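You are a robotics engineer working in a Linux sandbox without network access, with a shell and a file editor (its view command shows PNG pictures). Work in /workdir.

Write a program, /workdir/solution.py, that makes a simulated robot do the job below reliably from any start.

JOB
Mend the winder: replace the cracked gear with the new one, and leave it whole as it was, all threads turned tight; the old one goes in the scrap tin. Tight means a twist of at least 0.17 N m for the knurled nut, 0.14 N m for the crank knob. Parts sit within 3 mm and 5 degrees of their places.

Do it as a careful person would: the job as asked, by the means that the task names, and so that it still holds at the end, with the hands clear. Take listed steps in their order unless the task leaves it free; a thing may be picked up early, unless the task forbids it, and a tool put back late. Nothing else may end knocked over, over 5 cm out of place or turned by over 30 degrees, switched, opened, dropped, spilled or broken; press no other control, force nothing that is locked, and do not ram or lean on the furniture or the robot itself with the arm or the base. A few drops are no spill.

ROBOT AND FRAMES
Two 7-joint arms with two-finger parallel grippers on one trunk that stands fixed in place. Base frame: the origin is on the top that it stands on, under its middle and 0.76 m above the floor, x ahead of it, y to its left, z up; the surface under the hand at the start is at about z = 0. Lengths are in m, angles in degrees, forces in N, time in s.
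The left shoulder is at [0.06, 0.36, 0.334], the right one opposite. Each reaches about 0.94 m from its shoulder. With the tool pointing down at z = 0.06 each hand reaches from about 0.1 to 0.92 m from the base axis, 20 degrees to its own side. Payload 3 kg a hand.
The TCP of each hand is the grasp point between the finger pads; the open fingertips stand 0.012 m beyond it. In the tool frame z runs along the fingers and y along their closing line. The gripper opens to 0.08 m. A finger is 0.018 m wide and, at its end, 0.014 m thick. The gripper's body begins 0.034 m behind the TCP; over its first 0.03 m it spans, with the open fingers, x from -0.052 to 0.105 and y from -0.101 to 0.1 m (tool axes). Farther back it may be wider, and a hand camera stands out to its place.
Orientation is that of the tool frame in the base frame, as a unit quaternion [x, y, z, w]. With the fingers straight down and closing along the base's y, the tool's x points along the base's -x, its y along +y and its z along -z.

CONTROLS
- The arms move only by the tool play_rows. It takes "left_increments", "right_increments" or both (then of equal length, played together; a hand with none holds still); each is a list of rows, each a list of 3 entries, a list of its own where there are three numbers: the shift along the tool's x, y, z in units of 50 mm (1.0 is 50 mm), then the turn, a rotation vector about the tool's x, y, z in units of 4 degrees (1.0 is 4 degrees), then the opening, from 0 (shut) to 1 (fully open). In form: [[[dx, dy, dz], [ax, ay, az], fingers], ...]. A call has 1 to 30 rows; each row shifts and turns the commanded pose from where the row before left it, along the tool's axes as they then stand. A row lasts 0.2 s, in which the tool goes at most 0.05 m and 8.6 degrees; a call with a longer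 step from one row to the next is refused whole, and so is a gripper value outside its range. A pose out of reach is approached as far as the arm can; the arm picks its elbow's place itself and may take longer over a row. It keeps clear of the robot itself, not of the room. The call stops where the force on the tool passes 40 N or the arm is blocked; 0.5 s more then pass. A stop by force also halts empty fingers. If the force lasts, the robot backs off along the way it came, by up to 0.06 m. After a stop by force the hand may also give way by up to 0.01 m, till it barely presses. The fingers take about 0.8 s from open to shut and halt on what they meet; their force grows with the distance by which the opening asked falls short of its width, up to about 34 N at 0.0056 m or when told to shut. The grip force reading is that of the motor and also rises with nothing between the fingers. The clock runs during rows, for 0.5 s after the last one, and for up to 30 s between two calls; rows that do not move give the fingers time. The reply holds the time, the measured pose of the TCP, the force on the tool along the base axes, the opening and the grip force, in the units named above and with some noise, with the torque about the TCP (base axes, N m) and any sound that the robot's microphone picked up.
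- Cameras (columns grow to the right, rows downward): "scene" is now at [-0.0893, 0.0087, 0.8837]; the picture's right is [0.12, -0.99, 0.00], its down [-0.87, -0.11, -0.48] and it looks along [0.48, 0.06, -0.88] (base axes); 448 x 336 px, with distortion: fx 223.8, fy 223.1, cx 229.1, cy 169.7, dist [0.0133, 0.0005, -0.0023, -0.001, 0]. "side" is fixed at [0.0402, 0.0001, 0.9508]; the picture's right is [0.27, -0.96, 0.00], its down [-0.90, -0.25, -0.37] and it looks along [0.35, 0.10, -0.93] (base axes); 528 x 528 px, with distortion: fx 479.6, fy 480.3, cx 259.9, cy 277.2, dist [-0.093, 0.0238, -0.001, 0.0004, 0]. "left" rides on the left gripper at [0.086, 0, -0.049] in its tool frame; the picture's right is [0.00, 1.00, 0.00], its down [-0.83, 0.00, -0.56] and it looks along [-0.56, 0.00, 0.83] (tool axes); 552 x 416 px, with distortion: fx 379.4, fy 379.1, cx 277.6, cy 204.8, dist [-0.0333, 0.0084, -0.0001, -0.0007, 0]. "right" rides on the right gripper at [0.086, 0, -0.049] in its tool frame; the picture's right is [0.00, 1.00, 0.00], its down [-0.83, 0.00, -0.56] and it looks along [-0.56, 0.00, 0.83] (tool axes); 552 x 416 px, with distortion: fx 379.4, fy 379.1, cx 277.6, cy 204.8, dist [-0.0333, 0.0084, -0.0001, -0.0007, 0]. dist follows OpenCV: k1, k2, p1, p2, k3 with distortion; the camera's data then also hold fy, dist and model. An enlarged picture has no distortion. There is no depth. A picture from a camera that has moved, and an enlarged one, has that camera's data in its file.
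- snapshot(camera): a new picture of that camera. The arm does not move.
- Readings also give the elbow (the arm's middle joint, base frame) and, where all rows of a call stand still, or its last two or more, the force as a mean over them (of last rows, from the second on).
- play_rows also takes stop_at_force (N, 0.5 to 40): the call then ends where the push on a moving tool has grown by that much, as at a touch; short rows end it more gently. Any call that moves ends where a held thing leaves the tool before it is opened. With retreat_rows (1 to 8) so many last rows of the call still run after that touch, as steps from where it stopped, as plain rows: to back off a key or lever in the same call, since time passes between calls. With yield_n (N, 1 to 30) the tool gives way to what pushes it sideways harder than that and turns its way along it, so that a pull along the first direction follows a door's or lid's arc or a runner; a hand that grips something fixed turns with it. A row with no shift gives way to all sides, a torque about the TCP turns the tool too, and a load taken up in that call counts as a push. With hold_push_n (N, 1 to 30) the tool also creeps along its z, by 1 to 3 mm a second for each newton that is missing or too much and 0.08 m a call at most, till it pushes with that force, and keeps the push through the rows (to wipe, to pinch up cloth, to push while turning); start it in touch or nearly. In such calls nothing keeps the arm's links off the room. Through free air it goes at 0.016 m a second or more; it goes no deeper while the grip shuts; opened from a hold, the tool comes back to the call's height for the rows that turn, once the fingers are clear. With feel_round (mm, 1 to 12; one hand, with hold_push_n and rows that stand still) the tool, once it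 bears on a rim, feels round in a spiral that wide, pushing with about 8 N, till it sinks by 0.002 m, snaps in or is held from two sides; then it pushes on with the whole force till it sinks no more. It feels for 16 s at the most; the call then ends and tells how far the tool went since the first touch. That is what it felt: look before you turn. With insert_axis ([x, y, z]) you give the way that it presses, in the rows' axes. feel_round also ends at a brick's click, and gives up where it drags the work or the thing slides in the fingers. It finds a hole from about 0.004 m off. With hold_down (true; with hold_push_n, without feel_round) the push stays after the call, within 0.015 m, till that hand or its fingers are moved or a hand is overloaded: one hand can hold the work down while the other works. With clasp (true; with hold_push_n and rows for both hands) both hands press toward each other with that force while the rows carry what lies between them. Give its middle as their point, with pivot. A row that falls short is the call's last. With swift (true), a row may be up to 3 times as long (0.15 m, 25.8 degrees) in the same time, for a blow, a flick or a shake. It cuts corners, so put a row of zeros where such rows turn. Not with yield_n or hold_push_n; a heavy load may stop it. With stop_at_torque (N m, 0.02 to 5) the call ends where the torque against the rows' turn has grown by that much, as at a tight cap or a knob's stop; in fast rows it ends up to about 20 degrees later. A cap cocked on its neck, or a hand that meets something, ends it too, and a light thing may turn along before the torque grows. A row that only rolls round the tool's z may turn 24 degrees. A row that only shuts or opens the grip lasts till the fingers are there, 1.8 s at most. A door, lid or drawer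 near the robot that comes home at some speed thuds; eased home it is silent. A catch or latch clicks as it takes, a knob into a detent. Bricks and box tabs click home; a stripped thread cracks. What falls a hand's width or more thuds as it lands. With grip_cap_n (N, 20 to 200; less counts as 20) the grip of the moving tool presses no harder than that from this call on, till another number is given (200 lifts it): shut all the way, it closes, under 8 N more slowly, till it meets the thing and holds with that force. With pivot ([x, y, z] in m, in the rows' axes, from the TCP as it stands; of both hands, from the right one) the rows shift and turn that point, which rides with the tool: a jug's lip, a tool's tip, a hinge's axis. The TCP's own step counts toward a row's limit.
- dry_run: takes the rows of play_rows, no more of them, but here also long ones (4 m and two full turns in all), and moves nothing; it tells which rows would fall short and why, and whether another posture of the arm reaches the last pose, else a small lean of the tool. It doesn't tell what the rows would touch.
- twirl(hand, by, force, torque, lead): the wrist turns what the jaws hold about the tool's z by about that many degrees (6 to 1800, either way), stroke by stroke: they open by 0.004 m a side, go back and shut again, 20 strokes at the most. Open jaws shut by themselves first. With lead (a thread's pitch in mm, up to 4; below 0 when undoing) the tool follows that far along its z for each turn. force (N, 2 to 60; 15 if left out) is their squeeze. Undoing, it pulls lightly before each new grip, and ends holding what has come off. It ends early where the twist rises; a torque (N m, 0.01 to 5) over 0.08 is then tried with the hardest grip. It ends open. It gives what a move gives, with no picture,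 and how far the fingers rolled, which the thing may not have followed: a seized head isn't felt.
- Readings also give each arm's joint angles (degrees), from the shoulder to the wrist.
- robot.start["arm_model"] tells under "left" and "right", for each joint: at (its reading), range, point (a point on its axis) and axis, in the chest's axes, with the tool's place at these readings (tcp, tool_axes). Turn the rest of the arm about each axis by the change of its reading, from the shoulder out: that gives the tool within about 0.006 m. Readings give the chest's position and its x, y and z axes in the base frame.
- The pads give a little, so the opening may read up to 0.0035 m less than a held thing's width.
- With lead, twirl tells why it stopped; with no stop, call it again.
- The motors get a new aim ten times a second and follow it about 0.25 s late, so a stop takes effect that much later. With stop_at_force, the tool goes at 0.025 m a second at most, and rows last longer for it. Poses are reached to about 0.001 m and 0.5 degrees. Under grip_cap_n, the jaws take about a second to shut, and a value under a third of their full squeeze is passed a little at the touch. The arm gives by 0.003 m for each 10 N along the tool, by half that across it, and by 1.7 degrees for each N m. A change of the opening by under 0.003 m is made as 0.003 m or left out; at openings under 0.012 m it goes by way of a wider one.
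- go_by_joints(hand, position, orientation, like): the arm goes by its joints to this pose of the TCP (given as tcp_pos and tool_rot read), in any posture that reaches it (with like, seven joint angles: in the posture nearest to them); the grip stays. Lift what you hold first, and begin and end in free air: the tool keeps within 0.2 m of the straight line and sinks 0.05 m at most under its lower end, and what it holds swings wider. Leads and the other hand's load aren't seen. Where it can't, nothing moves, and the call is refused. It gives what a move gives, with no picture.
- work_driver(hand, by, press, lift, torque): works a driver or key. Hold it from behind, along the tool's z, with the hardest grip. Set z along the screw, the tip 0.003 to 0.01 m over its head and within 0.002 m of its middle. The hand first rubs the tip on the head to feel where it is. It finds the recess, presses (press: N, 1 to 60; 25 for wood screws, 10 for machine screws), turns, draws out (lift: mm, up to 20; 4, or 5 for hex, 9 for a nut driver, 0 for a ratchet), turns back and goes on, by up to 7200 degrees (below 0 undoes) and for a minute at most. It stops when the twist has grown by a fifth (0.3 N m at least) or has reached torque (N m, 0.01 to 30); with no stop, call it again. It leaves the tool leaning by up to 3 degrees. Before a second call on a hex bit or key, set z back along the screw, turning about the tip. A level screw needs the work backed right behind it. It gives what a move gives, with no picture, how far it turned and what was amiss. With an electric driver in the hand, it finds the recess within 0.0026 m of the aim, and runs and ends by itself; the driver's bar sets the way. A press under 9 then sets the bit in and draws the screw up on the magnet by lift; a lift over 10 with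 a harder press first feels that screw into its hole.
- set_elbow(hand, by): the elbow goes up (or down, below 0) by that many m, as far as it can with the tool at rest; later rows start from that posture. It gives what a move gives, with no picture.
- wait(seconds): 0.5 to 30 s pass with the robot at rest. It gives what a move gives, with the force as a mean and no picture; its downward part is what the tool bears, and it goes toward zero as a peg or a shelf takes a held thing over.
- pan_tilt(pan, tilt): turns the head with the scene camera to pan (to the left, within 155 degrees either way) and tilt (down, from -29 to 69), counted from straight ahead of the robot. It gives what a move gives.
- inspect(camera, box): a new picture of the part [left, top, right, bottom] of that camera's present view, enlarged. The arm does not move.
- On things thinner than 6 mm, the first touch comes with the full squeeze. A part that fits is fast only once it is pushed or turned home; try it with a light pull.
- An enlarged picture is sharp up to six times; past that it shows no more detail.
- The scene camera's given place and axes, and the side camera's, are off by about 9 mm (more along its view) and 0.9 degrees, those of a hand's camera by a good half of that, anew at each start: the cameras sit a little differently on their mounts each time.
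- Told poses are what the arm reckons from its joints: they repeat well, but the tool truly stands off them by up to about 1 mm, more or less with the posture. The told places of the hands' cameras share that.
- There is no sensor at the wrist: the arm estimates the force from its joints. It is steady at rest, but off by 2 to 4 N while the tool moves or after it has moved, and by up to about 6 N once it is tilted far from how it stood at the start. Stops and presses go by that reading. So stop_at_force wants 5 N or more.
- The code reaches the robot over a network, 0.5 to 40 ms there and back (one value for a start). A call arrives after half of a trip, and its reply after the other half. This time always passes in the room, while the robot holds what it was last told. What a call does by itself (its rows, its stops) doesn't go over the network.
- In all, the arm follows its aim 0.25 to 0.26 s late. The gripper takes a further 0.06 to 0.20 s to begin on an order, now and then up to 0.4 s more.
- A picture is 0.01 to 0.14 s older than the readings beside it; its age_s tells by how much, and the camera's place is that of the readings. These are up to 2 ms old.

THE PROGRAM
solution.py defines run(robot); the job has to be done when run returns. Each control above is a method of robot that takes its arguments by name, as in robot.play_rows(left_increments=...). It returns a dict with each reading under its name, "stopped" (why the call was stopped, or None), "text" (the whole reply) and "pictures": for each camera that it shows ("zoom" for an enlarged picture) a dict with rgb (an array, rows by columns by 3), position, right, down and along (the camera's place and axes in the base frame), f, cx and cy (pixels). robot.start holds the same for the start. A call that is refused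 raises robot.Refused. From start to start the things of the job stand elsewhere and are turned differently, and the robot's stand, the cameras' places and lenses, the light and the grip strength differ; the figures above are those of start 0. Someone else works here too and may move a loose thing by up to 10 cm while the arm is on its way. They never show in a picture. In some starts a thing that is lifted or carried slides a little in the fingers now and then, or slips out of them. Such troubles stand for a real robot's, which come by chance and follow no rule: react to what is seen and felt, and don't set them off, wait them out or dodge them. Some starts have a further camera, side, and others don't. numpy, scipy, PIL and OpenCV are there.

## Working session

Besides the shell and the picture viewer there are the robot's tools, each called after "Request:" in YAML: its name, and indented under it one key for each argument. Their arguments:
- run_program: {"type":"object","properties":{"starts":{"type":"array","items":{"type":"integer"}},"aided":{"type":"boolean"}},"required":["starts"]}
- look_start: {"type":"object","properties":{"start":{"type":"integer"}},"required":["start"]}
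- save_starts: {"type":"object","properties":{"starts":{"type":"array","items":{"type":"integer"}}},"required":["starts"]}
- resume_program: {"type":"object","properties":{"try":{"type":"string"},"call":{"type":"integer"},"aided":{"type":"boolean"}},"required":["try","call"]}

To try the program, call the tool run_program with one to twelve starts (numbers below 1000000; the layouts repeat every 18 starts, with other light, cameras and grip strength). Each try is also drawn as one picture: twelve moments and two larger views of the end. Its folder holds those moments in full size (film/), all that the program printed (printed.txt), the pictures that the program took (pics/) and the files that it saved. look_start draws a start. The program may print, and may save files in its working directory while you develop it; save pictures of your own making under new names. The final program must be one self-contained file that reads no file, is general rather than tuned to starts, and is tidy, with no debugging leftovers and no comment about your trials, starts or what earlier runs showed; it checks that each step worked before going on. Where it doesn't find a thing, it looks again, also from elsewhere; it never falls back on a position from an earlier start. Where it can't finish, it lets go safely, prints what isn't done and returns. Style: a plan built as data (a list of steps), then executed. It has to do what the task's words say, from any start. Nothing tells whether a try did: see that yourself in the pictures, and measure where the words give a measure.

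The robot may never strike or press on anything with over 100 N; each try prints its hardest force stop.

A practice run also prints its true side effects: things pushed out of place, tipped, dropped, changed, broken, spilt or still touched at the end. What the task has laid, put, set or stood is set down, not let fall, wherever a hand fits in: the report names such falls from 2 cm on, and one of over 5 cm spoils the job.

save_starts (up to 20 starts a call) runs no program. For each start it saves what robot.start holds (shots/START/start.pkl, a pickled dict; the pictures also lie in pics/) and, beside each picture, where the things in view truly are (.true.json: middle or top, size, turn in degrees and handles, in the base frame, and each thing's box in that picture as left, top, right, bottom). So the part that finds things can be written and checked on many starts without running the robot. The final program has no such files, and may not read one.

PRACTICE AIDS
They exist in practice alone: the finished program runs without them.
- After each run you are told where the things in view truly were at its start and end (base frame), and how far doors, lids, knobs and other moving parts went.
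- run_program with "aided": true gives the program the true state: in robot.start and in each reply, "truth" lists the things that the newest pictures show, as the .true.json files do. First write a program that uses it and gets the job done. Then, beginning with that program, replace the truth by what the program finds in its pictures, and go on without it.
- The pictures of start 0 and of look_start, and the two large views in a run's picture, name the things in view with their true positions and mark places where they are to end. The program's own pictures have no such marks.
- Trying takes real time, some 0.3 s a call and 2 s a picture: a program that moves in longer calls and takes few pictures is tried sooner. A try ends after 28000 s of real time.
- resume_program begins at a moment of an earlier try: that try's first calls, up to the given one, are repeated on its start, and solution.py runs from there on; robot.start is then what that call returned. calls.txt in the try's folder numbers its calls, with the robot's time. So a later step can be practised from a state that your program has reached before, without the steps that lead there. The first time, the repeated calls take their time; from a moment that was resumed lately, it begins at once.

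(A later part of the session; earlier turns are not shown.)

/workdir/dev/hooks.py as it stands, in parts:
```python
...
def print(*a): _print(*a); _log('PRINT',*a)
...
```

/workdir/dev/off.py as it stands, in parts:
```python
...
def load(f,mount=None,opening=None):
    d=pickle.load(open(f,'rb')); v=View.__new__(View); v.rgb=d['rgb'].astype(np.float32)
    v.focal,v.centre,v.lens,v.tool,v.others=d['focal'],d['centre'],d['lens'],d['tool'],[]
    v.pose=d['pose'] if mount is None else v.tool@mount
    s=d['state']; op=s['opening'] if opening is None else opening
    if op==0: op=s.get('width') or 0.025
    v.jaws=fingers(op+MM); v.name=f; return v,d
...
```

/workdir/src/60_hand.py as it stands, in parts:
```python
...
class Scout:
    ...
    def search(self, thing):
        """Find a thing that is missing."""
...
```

```bash
cd /workdir; sed -n '330,396p' runs/047_start7/log.txt | grep -v " dry: " | cut -c1-240
```

```text
[1637  938 c472]   play 20  at [208.5 -44.5  75.    0.2  50.1] e [ 0.3  0.6  0.1 -0.   0.1] F [2.5 0.8 2.4] Mz 0.24 op 0.019 45.0 J [ 63.  19. -14. 141.  43.  68.  14.]
[1638  938 c473] 064_hand_crank sup 0.96 shift [ 0.18  0.13 -0.2 ] turn [ 0.23 -0.1   0.  ] TRUE [0.216, -0.073, 0.066] y97.0 t26 [0.036, 0.097]
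[1638  938 c473] firm crank
[1643  941 c474]   play 12 {'stop_at_force': 6} at [208.1 -44.2  42.2   0.1  50.1] e [-0.1  0.8  1.2 -0.1  0.1] F [2.3 1.7 6.6] Mz 0.2 op 0.019 44.9 J [ 64.  25. -14. 139.  46.  66.  11.]
[1646  943 c475]   play 5  at [207.6 -45.8 100.6   0.2  50.1] e [-0.6 -0.7 -0.4 -0.   0.1] F [ 2.8  1.1 -0.2] Mz 0.13 op 0.0302 0.1 J [ 64.  15. -15. 142.  41.  70.  16.]
[1648  945 c477]   play 9  at [220.4 -74.8 166.2  -0.2   0. ] e [ 0.3 -0.4 -0.1 -0.2  0. ] F [ 0.7  0.9 -2.2] Mz 0.11 op 0.0798 0.0 J [ 63. -21.  -2. 169.  -2.  33.  62.]
[1651  949 c480]   play 16  at [219.9 -74.  166.1 105.2   0.1] e [-0.3  0.3 -0.2  0.2  0.1] F [ 0.7  0.9 -1.8] Mz -0.02 op 0.0798 0.1 J [ 79. -22. -22. 168. -15.  34. -34.]
[1654  953 c483]   play 16  at [219.9 -74.9 165.8 210.2  -0. ] e [-0.2 -0.6 -0.5  0.2 -0. ] F [ 1.   1.1 -0.5] Mz 0.08 op 0.0798 0.0 J [  97.  -27.  -44.  167.  -31.   37. -128.]
[1686  953 c484] 065_out2_crank OK [(2, 0.79), (2, 0.79), (2, 0.78), (76, 0.24), (98, 0.22)] [231.8 -96.4   8.8] y175.1 l2.1 mid [231.86 -72.02  31.62] U TRUE [0.234, -0.071, 0.032] y85.0 t2 [0.006, 0.057] 40.6s
[1705  953 c485] === STEP 10 on again crank
[1707  985 c488]   play 10  at [304.7  79.6 125.2 248.    0.1] e [ 0.2 -0.   0.3 -0.2  0.1] F [ 0.9  0.3 -1.2] Mz 0.09 op 0.0798 0.2 J [ 111.   18.  -48.  136.   25.   34. -205.]
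[1709  985 c489] 066_large_gear OK sup [0.88, 0.77] [304.2  79.2  23.4] y1.1 l0.0 d [-0.3 -0.4 -0.2] y0.5 l0.0 base d [-0.2 -0.5 -0.1] y0.0 TRUE [0.304, 0.08, 0.047] y-89.0 t0 [0.024, 0.069] 2.0s
[1715  993 c492]   play 28  at [232.4 -96.5  76.8  63.3   0. ] e [ 0.6 -0.1 -0.1  0.3  0. ] F [1.1 1.  0.3] Mz 0.13 op 0.0426 0.0 J [158.  26. -83. 165.  66.  28. -52.]
[1716  993 c493] 067_crank OK sup [0.94] [232.1 -96.    8.1] y175.3 l2.2 d [-0.2 -0.4  0. ] y0.2 l2.2 base d [0. 0. 0.] y0.0 TRUE [0.234, -0.071, 0.032] y85.0 t2 [0.006, 0.057] 1.7s
[1721  998 c495]   TXT ['stopped in row 14 (right hand): the force on the tool changed by as much as was asked; the commanded pose now ']
[1721  998 c495]   play 15 {'stop_at_force': 8} at [232.6 -96.4  25.2  63.3  -0.1] e [ 0.5 -0.7  8.3  0.1 -0.1] F [0.9 1.5 0.2] Mz 0.11 op 0.0426 0.0 J [135.  31. -57. 159.  85.  26. -66.]
[1721  998 c495] PRINT on again crank: the fingers met something on their way to the crank
[1725 1001 c496]   play 13 {'stop_at_force': 15} at [232.6 -95.1  85.7  63.5   0.1] e [-0.1  1.3  0.5  0.2  0.2] F [ 1.2  0.3 -2. ] Mz 0.18 op 0.0507 0.1 J [162.  25. -89. 166.  62.  28. -49.]
[1728 1006 c500]   play 19  at [326.8 -20.8 359.2  59.7   0.1] e [ 2.2 -0.6 -0.8 -0.3  0.1] F [ 0.7  1.1 -1.3] Mz 0.11 op 0.0507 0.1 J [ 154.   55. -120.  132.   46.   86.  -46.]
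[1731 1011 c501] UNTWIST [162.  25. -89. 166.  62.  28. -49.] -> [ 48. -22.   4. 136.   2.  65.  -9.] [325.1 -20.3 360.   60.1  -0.1]
[1736 1017 c504]   play 28  at [303.1  79.5 124.6 247.8  -0.3] e [-1.1  0.3 -0.1 -0.4 -0.3] F [2.  1.4 0.2] Mz 0.22 op 0.0798 0.0 J [  61.   12.    0.  137.    0.   31. -187.]
[1738 1017 c505] 068_large_gear OK sup [0.89, 0.8] [304.4  79.4  23.5] y1.0 l0.0 d [0.1 0.2 0.1] y-0.1 l0.0 base d [0.1 0.2 0. ] y-0.0 TRUE [0.304, 0.08, 0.047] y-89.0 t0 [0.024, 0.069] 2.1s
[1743 1025 c508]   play 28  at [232.  -96.6  76.7  63.   -0. ] e [-0.2 -0.9 -0.2 -0.2 -0. ] F [ 0.7  1.6 -0.4] Mz 0.17 op 0.0426 0.1 J [ 61.  -2.  -4. 171.  -1.  11.  -6.]
[1745 1025 c509] 069_crank OK sup [0.94] [231.9 -96.5   8.1] y175.3 l2.2 d [ 0.1  0.5 -0. ] y0.0 l0.1 base d [0. 0. 0.] y0.0 TRUE [0.234, -0.071, 0.032] y85.0 t2 [0.006, 0.057] 1.6s
[1748 1030 c511]   TXT ['stopped in row 14 (right hand): the force on the tool passed its limit at 40 N (the readings are from after th']
[1748 1030 c511]   play 15 {'stop_at_force': 8} at [231.4 -96.   25.4  63.1   0.1] e [-0.6  0.2  8.5 -0.2  0.1] F [-1.8  0.7  4.9] Mz 0.15 op 0.0426 0.0 J [ 60.  13.   0. 168.  12.  -1. -14.]
[1748 1030 c511] PRINT on again crank: the fingers met something on their way to the crank
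[1754 1034 c512]   play 13 {'stop_at_force': 15} at [231.2 -95.6  84.8  63.1  -0.1] e [-0.2  0.4 -0.6 -0.  -0.2] F [ 0.6  1.  -3.6] Mz 0.02 op 0.0507 0.1 J [ 67.  -4. -11. 171.  -4.  13.  -4.]
[1758 1040 c515]   play 27  at [304.9  79.4 124.3 248.1  -0.1] e [ 0.5 -0.1 -0.5 -0.1 -0.1] F [ 0.   1.4 -1.2] Mz 0.01 op 0.0795 0.0 J [  61.   12.    0.  137.    0.   31. -187.]
[1760 1040 c516] 070_large_gear OK sup [0.9, 0.78] [304.6  79.4  23.5] y1.1 l0.0 d [ 0.2 -0.  -0. ] y0.0 l0.0 base d [ 0.2 -0.   0. ] y0.0 TRUE [0.304, 0.08, 0.047] y-89.0 t0 [0.024, 0.069] 2.0s
[1765 1048 c519]   play 28  at [232.3 -96.3  76.9  63.2  -0.1] e [ 0.3 -0.1 -0.  -0.1 -0.1] F [0.8 1.8 1.5] Mz 0.14 op 0.0426 0.1 J [ 61.  -2.  -4. 171.   0.  11.  -6.]
[1767 1048 c520] 071_crank OK sup [0.93] [232.1 -96.    8.1] y175.3 l2.1 d [-0.2 -0.5  0. ] y-0.0 l0.1 base d [0. 0. 0.] y-0.0 TRUE [0.234, -0.071, 0.032] y85.0 t2 [0.006, 0.057] 1.7s
[1771 1052 c522]   TXT ['stopped in row 14 (right hand): the force on the tool passed its limit at 40 N (the readings are from after th']
[1771 1052 c522]   play 15 {'stop_at_force': 8} at [232.  -96.1  25.3  63.3  -0.1] e [-0.2 -0.4  8.4  0.1 -0.1] F [ 1.1  1.8 -0.5] Mz 0.14 op 0.0426 0.1 J [ 58.  13.   1. 168.   6.  -1. -10.]
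[1771 1052 c522] PRINT on again crank: the fingers met something on their way to the crank
[1774 1056 c523]   play 13 {'stop_at_force': 15} at [231.8 -95.8  85.4  63.3  -0.1] e [-0.2  0.3  0.1  0.   0. ] F [ 0.4  0.1 -2.5] Mz 0.07 op 0.0507 0.0 J [ 61.  -4.  -4. 171.  -1.  13.  -6.]
[1778 1062 c526]   play 27  at [304.5  79.1 124.1 247.8  -0. ] e [-0.1 -0.3 -0.7 -0.3 -0. ] F [ 1.4 -0.3 -0.9] Mz 0.02 op 0.0795 0.1 J [  55.   12.    5.  137.   -2.   31. -186.]
[1780 1062 c527] 072_large_gear OK sup [0.85, 0.76] [304.2  79.3  23.4] y1.0 l0.0 d [-0.4 -0.1 -0.1] y-0.1 l0.0 base d [-0.4 -0.1 -0.1] y-0.0 TRUE [0.304, 0.08, 0.047] y-89.0 t0 [0.024, 0.069] 1.9s
[1785 1070 c530]   play 28  at [232.4 -95.3  76.7  62.9   0. ] e [ 0.2  0.4 -0.2 -0.3  0. ] F [1.4 1.  0.9] Mz 0.15 op 0.0426 0.1 J [ 56.  -2.   1. 171.   0.  11.  -6.]
[1787 1070 c531] 073_crank OK sup [0.94] [232.1 -96.2   8.1] y175.3 l2.3 d [ 0.1  0.2 -0. ] y0.1 l0.2 base d [-0.  0.  0.] y-0.0 TRUE [0.234, -0.071, 0.032] y85.0 t2 [0.006, 0.057] 1.6s
[1791 1074 c533]   TXT ['stopped in row 14 (right hand): the force on the tool changed by as much as was asked; the commanded pose now ']
[1791 1074 c533]   play 15 {'stop_at_force': 8} at [232.6 -95.5  25.6  62.9  -0.2] e [ 0.5  0.4  8.7 -0.4 -0.2] F [ 0.3  2.1 -0.9] Mz 0.05 op 0.0426 0.1 J [ 57.  13.  -0. 168.  -1.  -1.  -6.]
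[1791 1074 c533] PRINT on again crank: the fingers met something on their way to the crank
[1795 1078 c534]   play 13 {'stop_at_force': 15} at [232.  -95.7  85.3  63.4  -0.2] e [-0.6 -0.2 -0.3  0.5 -0. ] F [ 1.7  1.3 -0.5] Mz 0.01 op 0.0507 0.1 J [ 56.  -4.   1. 171.   0.  13.  -7.]
[1799 1084 c537]   play 27  at [303.4  79.5 123.6 248.2  -0.2] e [-0.7  0.1 -1.1  0.1 -0.2] F [ 1.  -0.5 -0.4] Mz 0.15 op 0.0795 0.0 J [  51.   12.   10.  137.   -4.   31. -184.]
[1801 1084 c538] 074_large_gear OK sup [0.9, 0.81] [304.7  79.5  23.6] y1.1 l0.0 d [0.6 0.2 0.2] y0.1 l0.0 base d [0.5 0.2 0.1] y0.0 TRUE [0.304, 0.08, 0.047] y-89.0 t0 [0.024, 0.069] 2.0s
[1806 1092 c541]   play 28  at [232.3 -96.3  76.7  63.4   0.1] e [ 0.2 -0.4 -0.2  0.1  0.1] F [ 1.   1.3 -0.4] Mz 0.02 op 0.0426 0.1 J [ 53.  -2.   4. 171.   1.  11.  -8.]
[1807 1092 c542] 075_crank OK sup [0.94] [231.9 -96.3   8.1] y175.3 l2.3 d [ 0.1  0.1 -0. ] y0.0 l0.1 base d [-0.  0.  0.] y-0.0 TRUE [0.234, -0.071, 0.032] y85.0 t2 [0.006, 0.057] 1.6s
[1812 1096 c544]   TXT ['stopped in row 14 (right hand): the force on the tool changed by as much as was asked; the commanded pose now ']
[1812 1096 c544]   play 15 {'stop_at_force': 8} at [232.8 -96.   25.1  63.3  -0.2] e [ 0.8 -0.1  8.2  0.  -0.2] F [ 1.1  1.8 -0.5] Mz 0.11 op 0.0426 0.2 J [ 58.  13.  -2. 168.  -2.  -1.  -5.]
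[1812 1096 c544] PRINT on again crank: the fingers met something on their way to the crank
[1815 1100 c545]   play 13 {'stop_at_force': 15} at [232.6 -96.1  85.   63.3   0.1] e [-0.2 -0.1 -0.1  0.   0.3] F [ 1.5  0.9 -4.2] Mz 0.32 op 0.0507 0.0 J [ 54.  -4.   3. 171.   1.  13.  -7.]
[1819 1106 c548]   play 27  at [304.1  79.7 124.  248.5  -0.4] e [-0.7  0.1 -0.9  0.3 -0.4] F [ 1.6  0.6 -0.5] Mz 0.14 op 0.0798 0.0 J [  49.   13.   12.  137.   -4.   32. -184.]
[1821 1106 c549] 076_large_gear OK sup [0.9, 0.79] [304.5  79.4  23.6] y1.1 l0.0 d [-0.2 -0.2 -0.1] y0.0 l0.0 base d [-0.2 -0.1  0. ] y0.0 TRUE [0.304, 0.08, 0.047] y-89.0 t0 [0.024, 0.069] 2.0s
[1826 1114 c552]   play 28  at [231.7 -96.1  76.1  63.3   0.1] e [-0.2 -0.2 -0.8  0.   0.1] F [ 1.7  1.  -0.1] Mz 0.12 op 0.0426 0.0 J [ 50.  -2.   7. 171.   1.  11.  -7.]
[1828 1114 c553] 077_crank OK sup [0.95] [232.1 -96.6   8.1] y175.3 l2.5 d [-0.2  0.3 -0. ] y0.0 l0.2 base d [ 0. -0.  0.] y-0.0 TRUE [0.234, -0.071, 0.032] y85.0 t2 [0.006, 0.057] 1.6s
[1831 1118 c555]   play 15 {'stop_at_force': 8} at [232.4 -95.7  17.2  63.3   0.1] e [0.3 0.5 0.3 0.  0.1] F [ 1.1  0.2 -0.1] Mz 0.21 op 0.0426 0.0 J [ 57.  15.  -1. 168.  -4.  -2.  -4.]
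[1833 1120 c556]   play 1 {'grip_cap_n': 200} at [232.4 -95.7  17.3  63.3   0.1] e [0.3 0.5 0.4 0.  0.1] F [ 1.2  0.2 -0.1] Mz 0.21 op 0.0305 45.2 J [ 57.  15.  -1. 168.  -4.  -2.  -4.]
[1834 1120 c557] 078_hand_crank sup 0.92 shift [-0.46 -0.31  0.39] turn [0.17 0.72 0.47] TRUE [0.234, -0.071, 0.032] y86.0 t2 [0.006, 0.057]
[1837 1122 c558]   play 6 {'stop_at_force': 15} at [232.1 -96.2  43.9  63.3   0.1] e [-0.  -0.  -0.   0.   0.1] F [ 1.1  1.2 -2.7] Mz 0.09 op 0.0305 44.9 J [ 55.   8.   1. 169.  -3.   3.  -4.]
[1841 1125 c560] DROPPED crank row 11 of 32 at [258.1 -32.9 101.  131.   -0.8]
[1841 1125 c560] PRINT on again crank: dropped on purpose
[1842 1126 c561]   play 3  at [258.1 -32.9 101.1 130.9  -0.8] e [ 0.   0.   0.1 -0.1  0.1] F [ 1.8  0.3 -0.9] Mz 0.06 op 0.0 31.0 J [ 59.   1.   0. 160.   2.  20. -74.]
[1844 1130 c562]   play 13 {'stop_at_force': 15} at [257.9 -33.8 161.4 130.9  -0.8] e [-0.2 -0.9  0.4 -0.1  0.1] F [ 1.   1.7 -2.6] Mz 0.12 op 0.0081 0.0 J [ 58. -11.   1. 159.   2.  31. -74.]
[1845 1132 c564]   play 6  at [237.  -24.2 180.4 104.8  -0.3] e [-0.4 -0.2  0.4 -0.2 -0.3] F [ 1.6  1.4 -0.9] Mz 0.08 op 0.0801 0.0 J [ 56. -14.   7. 159.   3.  35. -45.]
```

```bash
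cd /workdir; sed -n '276,362p' src/60_hand.py; grep -n "CRAMPED\|STRETCHED" src/*.py
```

```text
def righting(in_hand):
    """The hand's tilt that brings a held part most nearly upright, and the lean that is left.

    No tilt rights a part that is held by its faces: that one is to lie flat on its side.
    """
    up = in_hand[:3, 0] * -np.sign(in_hand[2, 0]) if abs(in_hand[1, 2]) > 0.7 else in_hand[:3, 2]
    tilt = np.clip(np.degrees(np.arctan2(up[0], -up[2])), *TILTS)
    return tilt, lean_of(tool_at(np.r_[0, 0, 0, 0, tilt]) @ in_hand)


def lean_left(part, stance):
    """The least lean with which a part that is taken in a stance can be put down again."""
    return righting(squared(inverse(tool_at(stance)) @ part.pose))[1]


def rest_after(part, lean):
    """The lean at which a part is likely to come to rest when it is let go at another."""
    return min(np.abs(part.rests), key=lambda rest: abs(rest - lean - TOPPLING))


def is_futile(part, stance):
    """Whether a part that is taken in a stance and put down would lie as badly as before."""
    return part.upset and rest_after(part, lean_left(part, stance)) > lean_of(part.pose) - UPRIGHT


def settled(part, pose):
    """A copy of a part, as it is likely to lie at height 0 when it is let go at a pose."""
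    points, lean, axis = moved(pose, cloud(part.shape)), lean_of(pose), pose[:3, 2]
    rest, hinge = rest_after(part, lean), np.degrees(np.arctan2(axis[0], -axis[1]))
    pose = turned(np.eye(4), np.r_[polar(rest - lean, hinge), 0], points[points[:, 2].argmin()]) @ pose
    return replace(part, pose=frame(z=-moved(pose, cloud(part.shape))[:, 2].min()) @ pose, upset=rest > 0)


def brushes(part, body):
    """Whether some points of the hand meet a part as they come straight down to where they are."""
    points = moved(part.pose, cloud(part.shape))
    body = body[((body < points.max(0)) & (body > points.min(0) - UP)).all(1)]
    path = body[:, None] + np.arange(0, np.ptp(points[:, 2]), 0.002)[:, None] * UP
    return within([(part.shape, part.pose)], path.reshape(-1, 3)).any()


def top_of(part, point):
    """The height of a part's top round a point."""
    column = point + lattice([-6, 0, 6], [-6, 0, 6], np.arange(-20, 60)) * MM
    return column[within([(part.shape, part.pose)], column), 2].max(initial=point[2])


def grasps(part, first):
    """The stances in which a loose part might be taken, the best first; first is the yaw to begin with."""
    hold, axis = part.hold, part.pose[:3, 2]
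    if UPRIGHT < lean_of(part.pose) < 180 - UPRIGHT:
        first = np.degrees(np.arctan2(axis[1], axis[0]))
    all_round = wrist_yaw(first + np.array([0, -30, 30, -60, 60, -90, 90, -120, 120, -150, 150, 180]))
    keyed = wrist_yaw(hold.yaw + yaw_of(part.pose) + np.array([0, 180]))
    places, tilts = [((0, 0, hold.height), keyed if hold.keyed else all_round)], [hold.tilt]
    if part.upset:
        places, tilts = places + [(point, all_round) for point in hold.others], (0, 12, -12, 24, -26, 36, 48)
    ranked = []
    for (point, yaws), tilt in product(places, tilts):
        for yaw in yaws[(yaws >= YAWS[0]) & (yaws <= YAWS[1])]:
            stance = np.r_[moved(part.pose, np.array(point) * MM), yaw, tilt]
            skew, lean = np.linalg.norm(skew_of(inverse(tool_at(stance)) @ part.pose)), lean_left(part, stance)
            for share in (0, 0.5, -0.5, 1, -1) if part.upset else (0,):
                aside = polar(share * hold.leeway * MM, yaw)
                if skew < 30:
                    ranked.append((round(lean / 15 + skew / 8 + 2 * abs(share)), stance + np.r_[aside, 0, 0, 0]))
    return [stance for _, stance in sorted(ranked, key=lambda each: each[0])
            if not any((np.abs(stance - miss) < [0.007, 0.007, 0.007, 20, 20]).all() for miss in part.misses)]


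class Hand(Scout):
    """The right hand as it takes parts and puts them down."""

    as_seen = None

    def stance_round(self, part, *without):
        """The best stance in which to take a part that is clear of all things and in reach; None if none is."""
        bench, hold = self.bench, part.hold
        if part.mounted:
            yaw = hold.yaw + (yaw_of(part.pose) if hold.keyed else bench.yaw)
            return np.r_[moved(part.pose, (0, 0, hold.height * MM)), yaw, hold.tilt]
        floor, unreached = min(moved(part.pose, cloud(part.shape))[:, 2].min() - bench.floor, 0), []
        reliefs = [bench.relief(margin, floor, part, *without) for margin in (0.003, 0.001)]
        for relief, stance in product(reliefs, grasps(part, part.spot[2] + bench.yaw)):
            width = span_of(part, tool_at(stance))[0]
            body = room_taken(stance, hand_points(width + SLACK))
src/40_arm.py:12:CRAMPED, STRETCHED = 0.3, 0.8                 # how near to the shoulder, and how far from it, the wrist works well
src/40_arm.py:133:        if any(from_shoulder(wrist_at(stance)) > STRETCHED + 0.03 for stance in stances):
src/60_hand.py:522:            places = places[(spans > CRAMPED) & (spans < STRETCHED)]
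src/60_hand.py:580:            return np.mean(~bench.on_mat(points)) + 10 * max(from_shoulder(points).max() - STRETCHED, 0)
```

```bash
cd /workdir; cat src/70_steps.py; cat src/40_arm.py
```

```text
# ---------------------------------------------------------------- the steps

PITCH, THREAD_LENGTH = 0.001, 0.006
REGRIP = 0.009      # the fingers open by this much between two strokes
SPINNING = 0.08     # a part that resists with less twist (N m) than this is not down yet
TWIST_MARGIN = 0.05
TIN_BOTTOM = 0.004
LEFT_HAND_AWAY, LEFT_POSTURE = np.array([0.4, 0.62, 0.443, 0, 0]), [25, -40, -47, 124, -28, 86, -12]
# The calibration's stances, in the winder's frame: far ones first, then near the right nut.
FAR_LOOKS = [(0, -0.10, 0.25, 0, 0), (0, -0.12, 0.25, 90, 0), (0, -0.10, 0.25, 180, 0)]
NEAR_LOOKS = [(0, -0.132, 0.12, 200, 0), (0, -0.132, 0.12, 140, 0), (0, -0.165, 0.13, 90, 22), (0, -0.132, 0.12, 70, 0),
              (0, -0.132, 0.12, 0, 0), (-0.035, -0.132, 0.12, 0, -18)]


def clear_left_hand(hand):
    arm = Arm(hand.robot, "left")
    arm.move(at_height(arm.stance, LEFT_HAND_AWAY[2])).play()
    arm.go_like(LEFT_HAND_AWAY, LEFT_POSTURE)


def scene_views(robot):
    yield View(robot.start["pictures"]["scene"])
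    for pan in (0, 20, -20):
        robot.pan_tilt(pan=pan, tilt=60)
        yield View(robot.snapshot(camera="scene")["pictures"]["scene"])


def find_winder(hand):
    """Find the mat, and the winder on it, roughly with the head's camera."""
    bench, steps = hand.bench, np.linspace(-0.035, 0.035, 25)
    for view in scene_views(hand.robot):
        found = find_mat(view)
        if found:
            mat, bench.mat_half, island = found
            bench.set_winder(frame(z=MAT_THICKNESS) @ island)
            trials = [bench.base.pose @ frame(yaw=half + turn) for half in (0, 180) for turn in range(-4, 5, 2)]
            view.map_edges(1.0)
            pose, merit = rank([view], bench.assembly(bench.base.pose), trials, lattice(steps, steps, [0]))
            if merit > 0.3:
                bench.set_winder(pose)
                bench.mat = frame(z=MAT_THICKNESS) @ mat
                return
    raise Trouble("the winder is nowhere to be seen")


def calibrate_camera(hand):
    """Calibrate the hand camera's mount, and place the winder exactly, from views all round it."""
    bench, views = hand.bench, []
    marks = [bench.things[name] for name in ("plate", "right nut", "left nut")]
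    for looks, margin, reach in ((FAR_LOOKS, 0.3, 0.02), (NEAR_LOOKS, 0.02, 0.006)):
        for *point, yaw, tilt in looks:
            with suppress(OutOfReach):
                hand.travel(np.r_[moved(bench.base.pose, point), yaw + bench.yaw, tilt], opening=0.08)
                views.append(hand.photograph(moved(marks[1].pose, cloud(NUT)), margin))
                if len(views) == 1:
                    whole = bench.assembly(bench.base.pose)
                    place_winder(bench, capture(views[0], whole, bench.base.pose, 0.045, np.arange(-5, 5.1)))
        for view in views:
            view.others = bench.scene(*marks)
        shape = bench.assembly(bench.base.pose, marks)
        hand.mount, pose, support = calibrate(views, hand.mount, shape, bench.base.pose, reach)
        place_winder(bench, pose)
    if len(views) < 6 or support < GLIMPSED:
        raise Trouble("the camera could not be calibrated")


def place_winder(bench, pose):
    """Take a better pose of the winder, and with it of the mat that was seen round it."""
    bench.mat = frame(*place_of(pose) - place_of(bench.base.pose)) @ bench.mat
    bench.set_winder(frame(*place_of(pose), yaw_of(pose)))


def find(hand, thing):
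    if thing.pose is None:
        hand.search(thing)


def room_to_turn(hand, part, stance):
    """The yaws between which the hand can turn a threaded part."""
    low, high = np.clip(np.array(part.thread.room) + hand.bench.yaw, *YAWS)
    while high - low > 50:
        if not hand.arm.reaches(at_yaw(stance, low - 10)):
            low += 15
        elif not hand.arm.reaches(at_yaw(stance, high + 10)):
            high -= 15
        else:
            return low, high
    raise OutOfReach(f"the wrist has no room to turn the {part.name}")


def unscrew(hand, part):
    """Turn a part up its thread, stroke by stroke, until it follows a light pull; it ends in the fingers."""
    arm, stance = hand.arm, hand.approach(part)
    seat = hand.bench.seat_of(part)[2, 3] + part.hold.height * MM
    low, high = room_to_turn(hand, part, stance)
    while stance[2] < seat + part.entry * MM:
        arm.move(at_yaw(stance, low), turn=SPIN).grip(0)
        stance = raised(stance, PITCH * (high - low) / 360)
        arm.move(at_yaw(stance, high), turn=SPIN).play(free=False, grip_cap_n=FULL_GRIP)
        if not hand.pinches():
            raise Trouble(f"the fingers have lost the {part.name}")
        if stance[2] > seat + THREAD_LENGTH - PITCH:
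            before = arm.height
            arm.move(raised(arm.stance, 0.0035)).rest().play(free=False)
            if arm.height - before > 0.0015:
                part.pose = frame(*stance_of(arm.tool)[:3] - UP * part.hold.height * MM)
                hand.take_hold(part)
                return
            arm.move(at_yaw(stance, high))
        arm.grip(hand.width + REGRIP)
    raise Trouble(f"the {part.name} does not come off its thread")


def grasp(hand, part):
    """Get a part into the fingers, off its thread if it is on one."""
    if not part.mounted:
        hand.stand_up(part)
        hand.pick(part)
    elif part.thread:
        unscrew(hand, part)
    else:
        hand.pick(part)
        part.turn = yaw_of(inverse(hand.bench.things[part.bearer].pose) @ part.pose)


def take_off(hand, part):
    """Take a part off the winder and stand it on the mat."""
    if part.mounted:
        grasp(hand, part)
        hand.lift()
        if part.thread:
            hand.arm.move(at_yaw(hand.arm.stance, part.hold.yaw + hand.bench.yaw), turn=SPIN).play()
        hand.park()
    hand.stand_up(part)


def scrap(hand, gear, tin):
    """Lay the old gear in the tin; the new one is to go in turned as that one was."""
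    bench = hand.bench
    if not bench.in_tin(gear) or hand.stance_round(gear) is not None:
        hand.expect(tin, hand.look_closely(tin))
        grasp(hand, gear)
        hand.lift()
        hand.set_down(moved(tin.pose, (0, 0, TIN_BOTTOM)), gear.hold.yaw + bench.yaw)
    if not bench.in_tin(gear):
        raise Trouble("the cracked gear is not in the tin")
    bench.things["new gear"].turn = gear.turn


def align_winder(hand):
    """Measure how the winder is turned, from where its two studs stand."""
    bench, ends = hand.bench, []
    for stud in (bench.things["left stud"], bench.things["right stud"]):
        hand.expect(stud, hand.look_closely(stud))
        ends.append(stud.pose[:2, 3].copy())
    across, along = ends[0] - ends[1]
    pose = frame(*np.mean(ends, 0), bench.floor, np.degrees(np.arctan2(-across, along)))
    bench.shift_winder(pose @ inverse(bench.base.pose))


def measure_seat(hand, part):
    """Look afresh at what a part is to sit on."""
    bench = hand.bench
    bearer = bench.things[part.bearer]
    if bearer is bench.base:
        align_winder(hand)
    else:
        over = moved(bench.seat_of(part), (0, 0, part.hold.height * MM + HOVER))
        hand.travel(np.r_[over, part.hold.yaw + bench.yaw, part.hold.tilt], opening=0.08)
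        hand.expect(bearer, hand.examine(bearer))


def put_on(hand, part):
    """Set a part on its bearer; a threaded one is turned until its thread takes."""
    bench = hand.bench
    if part.mounted and (part.thread or bench.is_seated(part)):
        return
    take_off(hand, part)
    measure_seat(hand, part)
    hand.pick(part)
    hand.lift()
    yaw = part.hold.yaw + bench.yaw
    goal = hand.facing(bench.seat_of(part), yaw, part.period)
    hand.travel(hand.stance_for(goal))
    if hand.has_slid() and (hand.sag or part.thread or abs(hand.stance_for(goal)[4] - part.hold.tilt) > 8):
        raise Trouble(f"the {part.name} has slid in the fingers")
    hand.let_go(start_thread(hand, goal, yaw) if part.thread else hand.fit_on(goal, 0.0015))
    hand.expect(part, hand.examine(part))
    if not (part.thread or bench.is_seated(part)):
        raise Trouble(f"the {part.name} is not in its place")


def start_thread(hand, goal, yaw):
    """Set the held part on its thread and give it a first stroke; returns the pose that it went to."""
    arm, part = hand.arm, hand.held
    low, high = room_to_turn(hand, part, arm.stance)
    hand.descend(raised(hand.stance_for(goal), part.entry * MM + 0.004), 0, 8)
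    goal = hand.facing(goal, high, 1)
    arm.move(at_height(hand.stance_for(goal), arm.stance[2]), turn=SPIN).play()
    seat, goal = goal[2, 3], hand.fit_on(goal, THREAD_LENGTH + 0.0013)
    if part.two_faced and goal[2, 3] < seat + 0.002:
        hand.in_hand, hand.as_seen = (overturned(part.shape, pose) for pose in (hand.in_hand, hand.as_seen))
        part.mounted, part.upset = False, True
        raise Trouble(f"the {part.name} slides past its thread, so it has to be turned over")
    arm.move(raised(at_yaw(arm.stance, low), -0.001 - PITCH * (high - low) / 360), turn=SPIN).play(free=False)
    arm.grip(hand.width + REGRIP).move(at_yaw(arm.stance, yaw), turn=SPIN)
    return goal


def felt_twist(hand, start, end, squeeze):
    """One stroke from start to end; returns the twist that the part resists with, as it goes when let go."""
    arm = hand.arm
    arm.move(start, turn=SPIN).grip(0).move(end, turn=SPIN).rest(3).play(free=False, grip_cap_n=squeeze)
    held = arm.reading("moment")[2]
    arm.grip(hand.width + REGRIP).rest(3).play(free=False)
    return held - arm.reading("moment")[2]


def screw_home(hand, part):
    """Run a part down its thread with a light grip, then tighten it in short strokes, measuring the twist."""
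    put_on(hand, part)
    bench, arm, stance = hand.bench, hand.arm, hand.approach(part)
    seat = bench.seat_of(part)[2, 3] + part.hold.height * MM
    low, high = room_to_turn(hand, part, stance)

    def run_down(stance, press):
        lower = at_height(stance, max(stance[2] - PITCH * (high - low) / 360, seat))
        arm.move(at_yaw(stance, high), turn=SPIN).grip(0).move(raised(at_yaw(lower, low), -press), turn=SPIN)
        arm.grip(hand.width + REGRIP).play(free=False, grip_cap_n=LIGHT_GRIP)
        return lower

    while stance[2] > seat:
        stance = run_down(stance, 0.0007 if stance[2] > seat + 0.002 else 0)
    stance, twists, wanted = at_height(stance, seat), [0], part.thread.twist + TWIST_MARGIN
    for count in range(24):
        start, squeeze = low + 10 + count * 7 % 40, FIRM_GRIP if count < 10 else FULL_GRIP
        twists.append(felt_twist(hand, at_yaw(stance, start), at_yaw(stance, start - 6), squeeze))
        twist = sorted(twists)[-2]        # the highest that two strokes bear out
        if twist > wanted:
            break
        if twists[-1] < SPINNING:
            run_down(stance, 0)
    back = at_yaw(stance, part.hold.yaw + bench.yaw)
    arm.move(back, turn=SPIN).play()
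    arm.move(raised(back, HOVER)).rest().play()
    hand.expect(part, hand.examine(part))
    if not bench.is_seated(part) or twist < SPINNING + TWIST_MARGIN:
        take_off(hand, part)
        raise Trouble(f"the {part.name} does not run true on its thread")
    if twist <= wanted:
        raise Trouble(f"the {part.name} does not come tight")
    print(f"the {part.name} holds a twist of {twist:.2f} N m")


def turn_back(hand, crank):
    """Fitting the parts may have turned the gears: lead the crank by its handle back to where it stood."""
    bench, arm = hand.bench, hand.arm

    def at_handle(pose):
        return np.r_[moved(pose, np.array(HANDLE) * MM), yaw_of(pose), 0]

    for _ in range(3):
        hand.travel(raised(at_handle(crank.pose), HOVER), opening=0.034)
        hand.expect(crank, hand.examine(crank))
        error = wrapped(yaw_of(crank.pose) - bench.yaw - crank.turn)
        if abs(error) < 2:
            return
        if hand.descend(at_handle(crank.pose), 0.004, 8) > 0.0015:
            raise Trouble("the fingers met something on their way to the crank's handle")
        arm.grip(0).play(free=False, grip_cap_n=LIGHT_GRIP)
        crank.pose = crank.pose @ frame(yaw=-error)
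        arm.move(at_handle(crank.pose), 0.001).rest().grip(0.034).play(free=False)
    raise Trouble("the crank does not turn back")


def withdraw(hand):
    hand.travel(at_height(hand.arm.stance, 0.26), opening=0.08)


PLAN = [
    (clear_left_hand,),
    (find_winder,),
    (calibrate_camera,),
    (find, "tin"),
    (find, "new gear"),
    (take_off, "cone"),
    (take_off, "knob"),
    (take_off, "crank"),
    (take_off, "right nut"),
    (take_off, "left nut"),
    (take_off, "plate"),
    (scrap, "cracked gear", "tin"),
    (put_on, "new gear"),
    (put_on, "plate"),
    (put_on, "left nut"),
    (screw_home, "left nut"),
    (put_on, "right nut"),
    (screw_home, "right nut"),
    (put_on, "crank"),
    (put_on, "knob"),
    (screw_home, "knob"),
    (put_on, "cone"),
    (turn_back, "crank"),
    (withdraw,),
]


# ---------------------------------------------------------------- carrying out the plan

ATTEMPTS = 10


def describe(step):
    return " ".join([step[0].__name__.replace("_", " "), *step[1:2]])


def get_clear(hand):
    """Draw the hand up from the work, with the part that it holds unless that is gone or sits on the winder."""
    arm = hand.arm
    arm.rows = []
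    if hand.held:
        arm.rest(3).play(free=False)
        if hand.held.mounted or not hand.holds_on():
            hand.held.missing = True
            hand.give_up(arm.tool @ hand.in_hand)
    with suppress(OutOfReach):
        if hand.held:
            hand.lift()
        elif arm.stance[2] < 0.2:
            arm.grip(arm.reading("opening") + 0.008).move(raised(arm.stance, HOVER), GENTLE).play(stop_at_force=15)


def get_ready(hand, trouble):
    """Begin a try at a step with an easy arm, empty fingers and nothing missing, after whatever trouble."""
    bench = hand.bench
    if trouble:
        get_clear(hand)
        for part in bench.things.values():
            part.missing |= part.upset and part is not hand.held and not bench.in_tin(part)
    if bench.mat is not None and (isinstance(trouble, OutOfReach) or hand.is_twisted()):
        hand.untwist()
    if hand.held:
        hand.park()
    for thing in bench.things.values():
        if thing.missing:
            hand.search(thing)


def attempt(hand, step):
    """Carry out a step, recovering from its troubles; tells whether it got done."""
    trouble = None
    for _ in range(ATTEMPTS):
        try:
            get_ready(hand, trouble)
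            step[0](hand, *[hand.bench.things[name] for name in step[1:]])
            return True
        except (Trouble, ValueError, hand.robot.Refused) as error:
            trouble = error
            print(f"{describe(step)}: {trouble}")
    return False


def stand_down(hand):
    """Give up safely: put down whatever is still held, if need be on what is right below, and withdraw."""
    with suppress(Trouble, hand.robot.Refused):
        get_clear(hand)
        if hand.held:
            hand.park()
    with suppress(Trouble, hand.robot.Refused):
        if hand.held:
            hand.descend(at_height(hand.arm.stance, hand.bench.floor), 0.03, 6)
            hand.let_go(hand.arm.tool @ hand.in_hand)
        if hand.bench.mat is not None:
            withdraw(hand)


def run(robot):
    hand = Hand(robot, Bench())
    for number, step in enumerate(PLAN):
        if not attempt(hand, step):
            stand_down(hand)
            print("not done:", ", ".join(map(describe, PLAN[number:])))
            return
    print("the winder is mended")


# ---------------------------------------------------------------- the arm

PINCH = 0.007                                 # parts are pinched this far beyond the TCP
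FINGERTIP = 0.005                             # and the fingers end this far beyond that
BRISK, LADEN, GENTLE, CREEP = 0.024, 0.014, 0.005, 0.002    # m a row
SWING, SPIN = 7.5, 23.0                       # degrees a row
YAWS = -40, 255                               # what the wrist allows
TILTS = -28, 50                               # what the hand allows, close to the mat
SHOULDER = np.array([0.06, -0.36])
CRAMPED, STRETCHED = 0.3, 0.8                 # how near to the shoulder, and how far from it, the wrist works well
LIGHT_GRIP, FIRM_GRIP, FULL_GRIP = 20, 35, 200


def tool_at(stance):
    """The tool's pose at a stance: the pinch point, the yaw, and the tilt about the closing line."""
    return turned(frame(*stance[:4]), (0, 180 + stance[4], 0)) @ frame(z=-PINCH)


def wrist_at(stance):
    return moved(tool_at(stance), (0, 0, -0.21))


def from_shoulder(points):
    return np.linalg.norm(points[..., :2] - SHOULDER, axis=-1)


def wrist_yaw(yaw):
    return np.mean(YAWS) + wrapped(yaw - np.mean(YAWS))


def stance_of(tool):
    yaw = wrist_yaw(np.degrees(np.arctan2(-tool[0, 1], tool[1, 1])))
    along = moved(frame(yaw=-yaw), tool[:3, 2])
    return np.r_[moved(tool, (0, 0, PINCH)), yaw, np.degrees(np.arctan2(-along[0], -along[2]))]


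def raised(stance, height):
    return stance + [0, 0, height, 0, 0]


def at_height(stance, height):
    return np.r_[stance[:2], height, stance[3:]]


def at_yaw(stance, yaw):
    return np.r_[stance[:3], yaw, stance[4]]


def between(start, end, pace, turn):
    """Stances from start, which is left out, to end, no more than pace and turn apart."""
    change = end - start
    count = np.ceil(max(np.linalg.norm(change[:3]) / pace, np.linalg.norm(change[3:]) / turn, 1))
    return np.linspace(start, end, int(count) + 1)[1:]


class Arm:
    """One arm. Moves are queued as rows, from the pose that it is aimed at, and then played."""

    def __init__(self, robot, hand):
        self.robot, self.hand, self.reply = robot, hand, robot.start
        self.rows, self.opening = [], 0.08
        self.aim = self.stance = None
        self.rebase()

    def rebase(self):
        self.aim = self.tool
        self.stance = stance_of(self.aim)

    def reading(self, name):
        return np.array(self.reply[f"{self.hand}_{name}"])

    @property
    def tool(self):
        pose = frame(*self.reading("tcp_pos"))
        pose[:3, :3] = Rotation.from_quat(self.reading("tool_rot")).as_matrix()
        return pose

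    @property
    def height(self):
        return stance_of(self.tool)[2]

    def row(self, shift, turn):
        return [(shift / 0.05).tolist(), (turn / 4).tolist(), float(self.opening / 0.08)]

    def move(self, stance, pace=BRISK, turn=SWING):
        for aim in map(tool_at, between(self.stance, stance, pace, turn)):
            shift, swing = change_between(self.aim, aim)
            shift = np.round(shift, 4)        # the arm takes its steps in tenths of a millimetre
            self.rows.append(self.row(shift, swing))
            self.aim = nudged(self.aim, np.r_[shift, swing])
        self.stance = stance
        return self

    def rest(self, count=1):
        self.rows += [self.row(np.zeros(3), np.zeros(3))] * count
        return self

    def grip(self, opening):
        self.opening = min(opening, 0.08)
        return self.rest()

    def play(self, free=True, **options):
        """Play the queued rows and tell whether a touch ended them. In free air, errors mend the aim."""
        rows, self.rows = self.rows, []
        if any(np.linalg.norm(turn) * 4 > 8.5 for _, turn, _ in rows):
            options["swift"] = True
        for first in range(0, len(rows), 30):
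            self.reply = self.robot.play_rows(**{f"{self.hand}_increments": rows[first:first + 30]}, **options)
            shift, turn = change_between(self.aim, self.tool)
            if self.reply["stopped"]:
                break
        if self.reply["stopped"] or np.linalg.norm(shift) > 0.006 or np.linalg.norm(turn) > 2:
            self.rebase()
            if self.reply["stopped"] and "stop_at_force" in options:
                return True
            raise Trouble(self.reply["stopped"]) if self.reply["stopped"] else OutOfReach("the arm fell short")
        if free:
            self.aim = nudged(self.aim, 0.35 * np.r_[shift, turn])
        return False

    def go_like(self, stance, joints):
        """Go to a stance in the posture nearest to some joint angles."""
        goal = tool_at(stance)
        self.reply = self.robot.go_by_joints(hand=self.hand, position=place_of(goal).tolist(), like=joints,
                                             orientation=Rotation.from_matrix(goal[:3, :3]).as_quat().tolist())
        self.rebase()
        if self.reply["stopped"] or np.linalg.norm(self.stance[:3] - stance[:3]) > 0.02:
            raise Trouble(self.reply["stopped"] or "the arm fell short")

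    def reaches(self, *stances):
        if any(from_shoulder(wrist_at(stance)) > STRETCHED + 0.03 for stance in stances):
            return False
        legs = zip([self.stance, *stances], stances)
        path = [self.aim] + [tool_at(each) for start, end in legs for each in between(start, end, 1.0, 60)]
        rows = [self.row(*change_between(start, end)) for start, end in zip(path, path[1:])]
        return "every row is in reach" in self.robot.dry_run(**{f"{self.hand}_increments": rows})["text"]
```

```bash
cd /workdir; cat src/50_bench.py | sed -n '1,200p'; grep -n "spot=" src/*.py
```

```text
# ---------------------------------------------------------------- what is known of the bench

MAT_THICKNESS = 0.008
OVERHANG = 0.01     # a thing whose middle lies this far beyond the mat's edge still rests on the mat
UPRIGHT = 6         # a thing that leans less than this stands


class Bench:
    """The things of the job with their poses as last seen, and the mat that they stand on."""

    def __init__(self):
        self.things = things_of_the_job()
        self.base = self.things["base"]
        self.mat = self.mat_half = None
        self.shunned = []       # a scene of the spaces in which no part is to be left

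    @property
    def floor(self):
        return self.base.pose[2, 3]

    @property
    def yaw(self):
        return yaw_of(self.base.pose)

    def mounted(self):
        return [thing for thing in self.things.values() if thing.mounted]

    def loose(self):
        return [thing for thing in self.things.values() if thing.hold and not (thing.mounted or self.in_tin(thing))]

    def in_tin(self, thing):
        return np.abs(change_between(self.things["tin"].pose, thing.pose)[0][:2]).max() < 0.03

    def scene(self, *without):
        left_out = [thing.name for thing in without if thing]
        return [(thing.shape, thing.pose) for thing in self.things.values()
                if thing.pose is not None and thing.name not in left_out]

    def backdrop(self):
        """The room that the things behind the mat may take up."""
        return BACKDROP, self.mat @ frame(x=self.mat_half[0])

    def relief(self, margin, floor, *without):
        return Relief([*self.scene(*without), self.backdrop()], self.floor + floor, margin)

    def on_mat(self, points, border=0.0):
        return (np.abs(moved(inverse(self.mat), points)[..., :2]) < self.mat_half - border).all(-1)

    def places_for(self, part):
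        """Places all over the mat, those nearest to a part's spot first."""
        shifts = lattice(np.arange(-40, 41), np.arange(-60, 61), [0]) * 0.008
        shifts = shifts[np.argsort(np.linalg.norm(shifts, axis=1), kind="stable")]
        places = moved(self.base.pose, shifts + np.r_[part.spot[:2], 0] * MM)
        return places[self.on_mat(places, 0.04 if part.upset else 0.018)]

    def is_sunk(self, thing, pose):
        return moved(pose, cloud(thing.shape))[:, 2].min() < self.floor - MAT_THICKNESS - 0.004

    def ground(self, thing):
        """A function that gives the height on which a thing would lie at some points."""
        top = self.floor - MAT_THICKNESS
        relief = Relief(self.scene(thing), top, 0)
        return lambda points: np.maximum(relief.under(points), top + MAT_THICKNESS * self.on_mat(points, -OVERHANG))

    def assembly(self, origin, things=None):
        """The winder as one shape, in the frame of origin."""
        return [Placed(thing.shape, inverse(origin) @ thing.pose) for thing in things or self.mounted()]

    def set_winder(self, pose):
        for thing in self.mounted():
            thing.pose = pose @ frame(0, *np.array(thing.seat) * MM)

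    def shift_winder(self, change):
        for thing in self.mounted():
            thing.pose = change @ thing.pose

    def seat_of(self, part):
        bearer = self.things[part.bearer]
        return bearer.pose @ frame(0, *(np.array(part.seat) - bearer.seat) * MM, part.turn)

    def off_seat(self, part):
        """How far a part is from its seat: sideways, and upward."""
        shift = change_between(self.seat_of(part), part.pose)[0]
        return np.hypot(*shift[:2]), shift[2]

    def is_seated(self, part):
        sideways, upward = self.off_seat(part)
        return part.mounted and sideways < 0.003 and abs(upward) < 0.0022

    def settle_on_bearer(self, part):
        """If a freely fitted part turns out to sit on its bearer, take it so."""
        sideways, upward = self.off_seat(part)
        if lean_of(part.pose) < UPRIGHT and sideways < 0.003 and -0.003 < upward < (0.009 if part.thread else 0.003):
            part.pose = frame(*part.pose[:2, 3], self.seat_of(part)[2, 3], yaw_of(part.pose))
            part.mounted, part.upset = True, False

    def settle_on_mat(self, part):
        """If a freely fitted part turns out to stand on the mat, take it so."""
        if lean_of(part.pose) < UPRIGHT and abs(part.pose[2, 3] - self.floor) < 0.003:
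            part.pose, part.upset = frame(*part.pose[:2, 3], self.floor, yaw_of(part.pose)), False
src/20_shapes.py:101:                     hold=Hold(18.5, 90, others=[(0, 0, 5)]), spot=(-30, -220, 90), rests=(0, 90, 150, 180), **more)
src/20_shapes.py:118:              hold=Hold(6.5, 90, keyed=True, leeway=30), spot=(-103, 0, 90)),
src/20_shapes.py:119:        nut("right", -STUD_V, (7.5, 0, 0), thread=Thread(0.17), spot=(110, -172, 0)),
src/20_shapes.py:120:        nut("left", STUD_V, (8.2, 15, -12), thread=Thread(0.17, (-40, 70)), spot=(143, -16, 0)),
src/20_shapes.py:123:              hold=Hold(8.8, 248, keyed=True, others=[HANDLE, (0, -33, 6.5)], widest=34), spot=(124, -92, 0)),
src/20_shapes.py:125:              thread=Thread(0.14), hold=Hold(7), spot=(146, -172, 0)),
src/20_shapes.py:127:              hold=Hold(71, others=[(0, 0, 84), (0, 0, 50)]), spot=(130, 115, 20)),
```

```bash
cd /workdir; python3 - <<'E'
import json,glob,os
for d in sorted(glob.glob('shots/*'),key=lambda s:int(os.path.basename(s)) if os.path.basename(s).isdigit() else 999)[:18]:
    seen={}
    for f in glob.glob(d+'/**/*.true.json',recursive=True):
        j=json.load(open(f))
        items=j if isinstance(j,list) else j.get('things',j)
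        for t in items:
            seen[t['name']]=t
    w=seen.get('winder base'); 
    print(os.path.basename(d), {k:w[k] for k in w if k not in('box','name')} if w else None, [ (n,seen[n].get('middle') or seen[n].get('top')) for n in ('new gear','scrap tin') if n in seen])
E
```

```text
0 None [('new gear', None), ('scrap tin', [0.445, -0.095, 0.012])]
1 None [('new gear', None), ('scrap tin', [0.395, -0.095, 0.012])]
2 None [('new gear', None), ('scrap tin', [0.445, -0.145, 0.012])]
3 None [('new gear', None), ('scrap tin', None)]
4 None [('new gear', None), ('scrap tin', [0.395, -0.095, 0.012])]
5 None [('new gear', None), ('scrap tin', None)]
6 None [('new gear', None), ('scrap tin', [0.445, -0.095, 0.012])]
7 None [('new gear', None), ('scrap tin', [0.395, -0.145, 0.012])]
8 None [('new gear', None), ('scrap tin', [0.395, -0.145, 0.012])]
9 None [('new gear', None), ('scrap tin', [0.445, -0.095, 0.012])]
10 None [('new gear', None), ('scrap tin', None)]
11 None [('new gear', None), ('scrap tin', [0.395, -0.145, 0.012])]
12 None [('new gear', None), ('scrap tin', [0.445, -0.195, 0.012])]
13 None [('new gear', None), ('scrap tin', [0.445, -0.195, 0.012])]
14 None [('new gear', None), ('scrap tin', [0.445, -0.195, 0.012])]
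15 None [('new gear', None), ('scrap tin', [0.445, -0.195, 0.012])]
16 None [('new gear', None), ('scrap tin', None)]
17 None [('new gear', None), ('scrap tin', [0.445, -0.245, 0.012])]
```

```bash
cd /workdir; python3 - <<'E'
import re,glob
rows=[]
for f in sorted(glob.glob('runs/0[2-4]*/log.txt')):
    L=open(f).read().split('\n')
    for i,l in enumerate(L):
        m=re.search(r"play +(\d+) \{'stop_at_force': 8\} at \[([^]]*)\] e \[([^]]*)\].*J \[([^]]*)\]",l)
        if m:
            at=list(map(float,m[2].split())); e=list(map(float,m[3].split())); J=list(map(float,m[4].split()))
            stopped='TXT' in L[i-1] and 'stopped' in L[i-1]
            lim='limit at 40' in L[i-1]
            rows.append((f.split('/')[1],at,e,J,stopped,lim))
print(len(rows))
import numpy as np
low=[r for r in rows if r[3][5]<14]
print('J6<14:',len(low),'stopped',sum(r[4] for r in low))
hi=[r for r in rows if r[3][5]>=14]
print('J6>=14:',len(hi),'stopped',sum(r[4] for r in hi))
for r in low[:70]: print(r[0],r[1],'ez',r[2][2],r[3],'STOP' if r[4] else '','40N' if r[5] else '', round(np.hypot(r[1][0]-60,r[1][1]+360)))
E
```

```text
1661Traceback (most recent call last):
  File "<stdin>", line 14, in <module>
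IndexError: list index out of range
```

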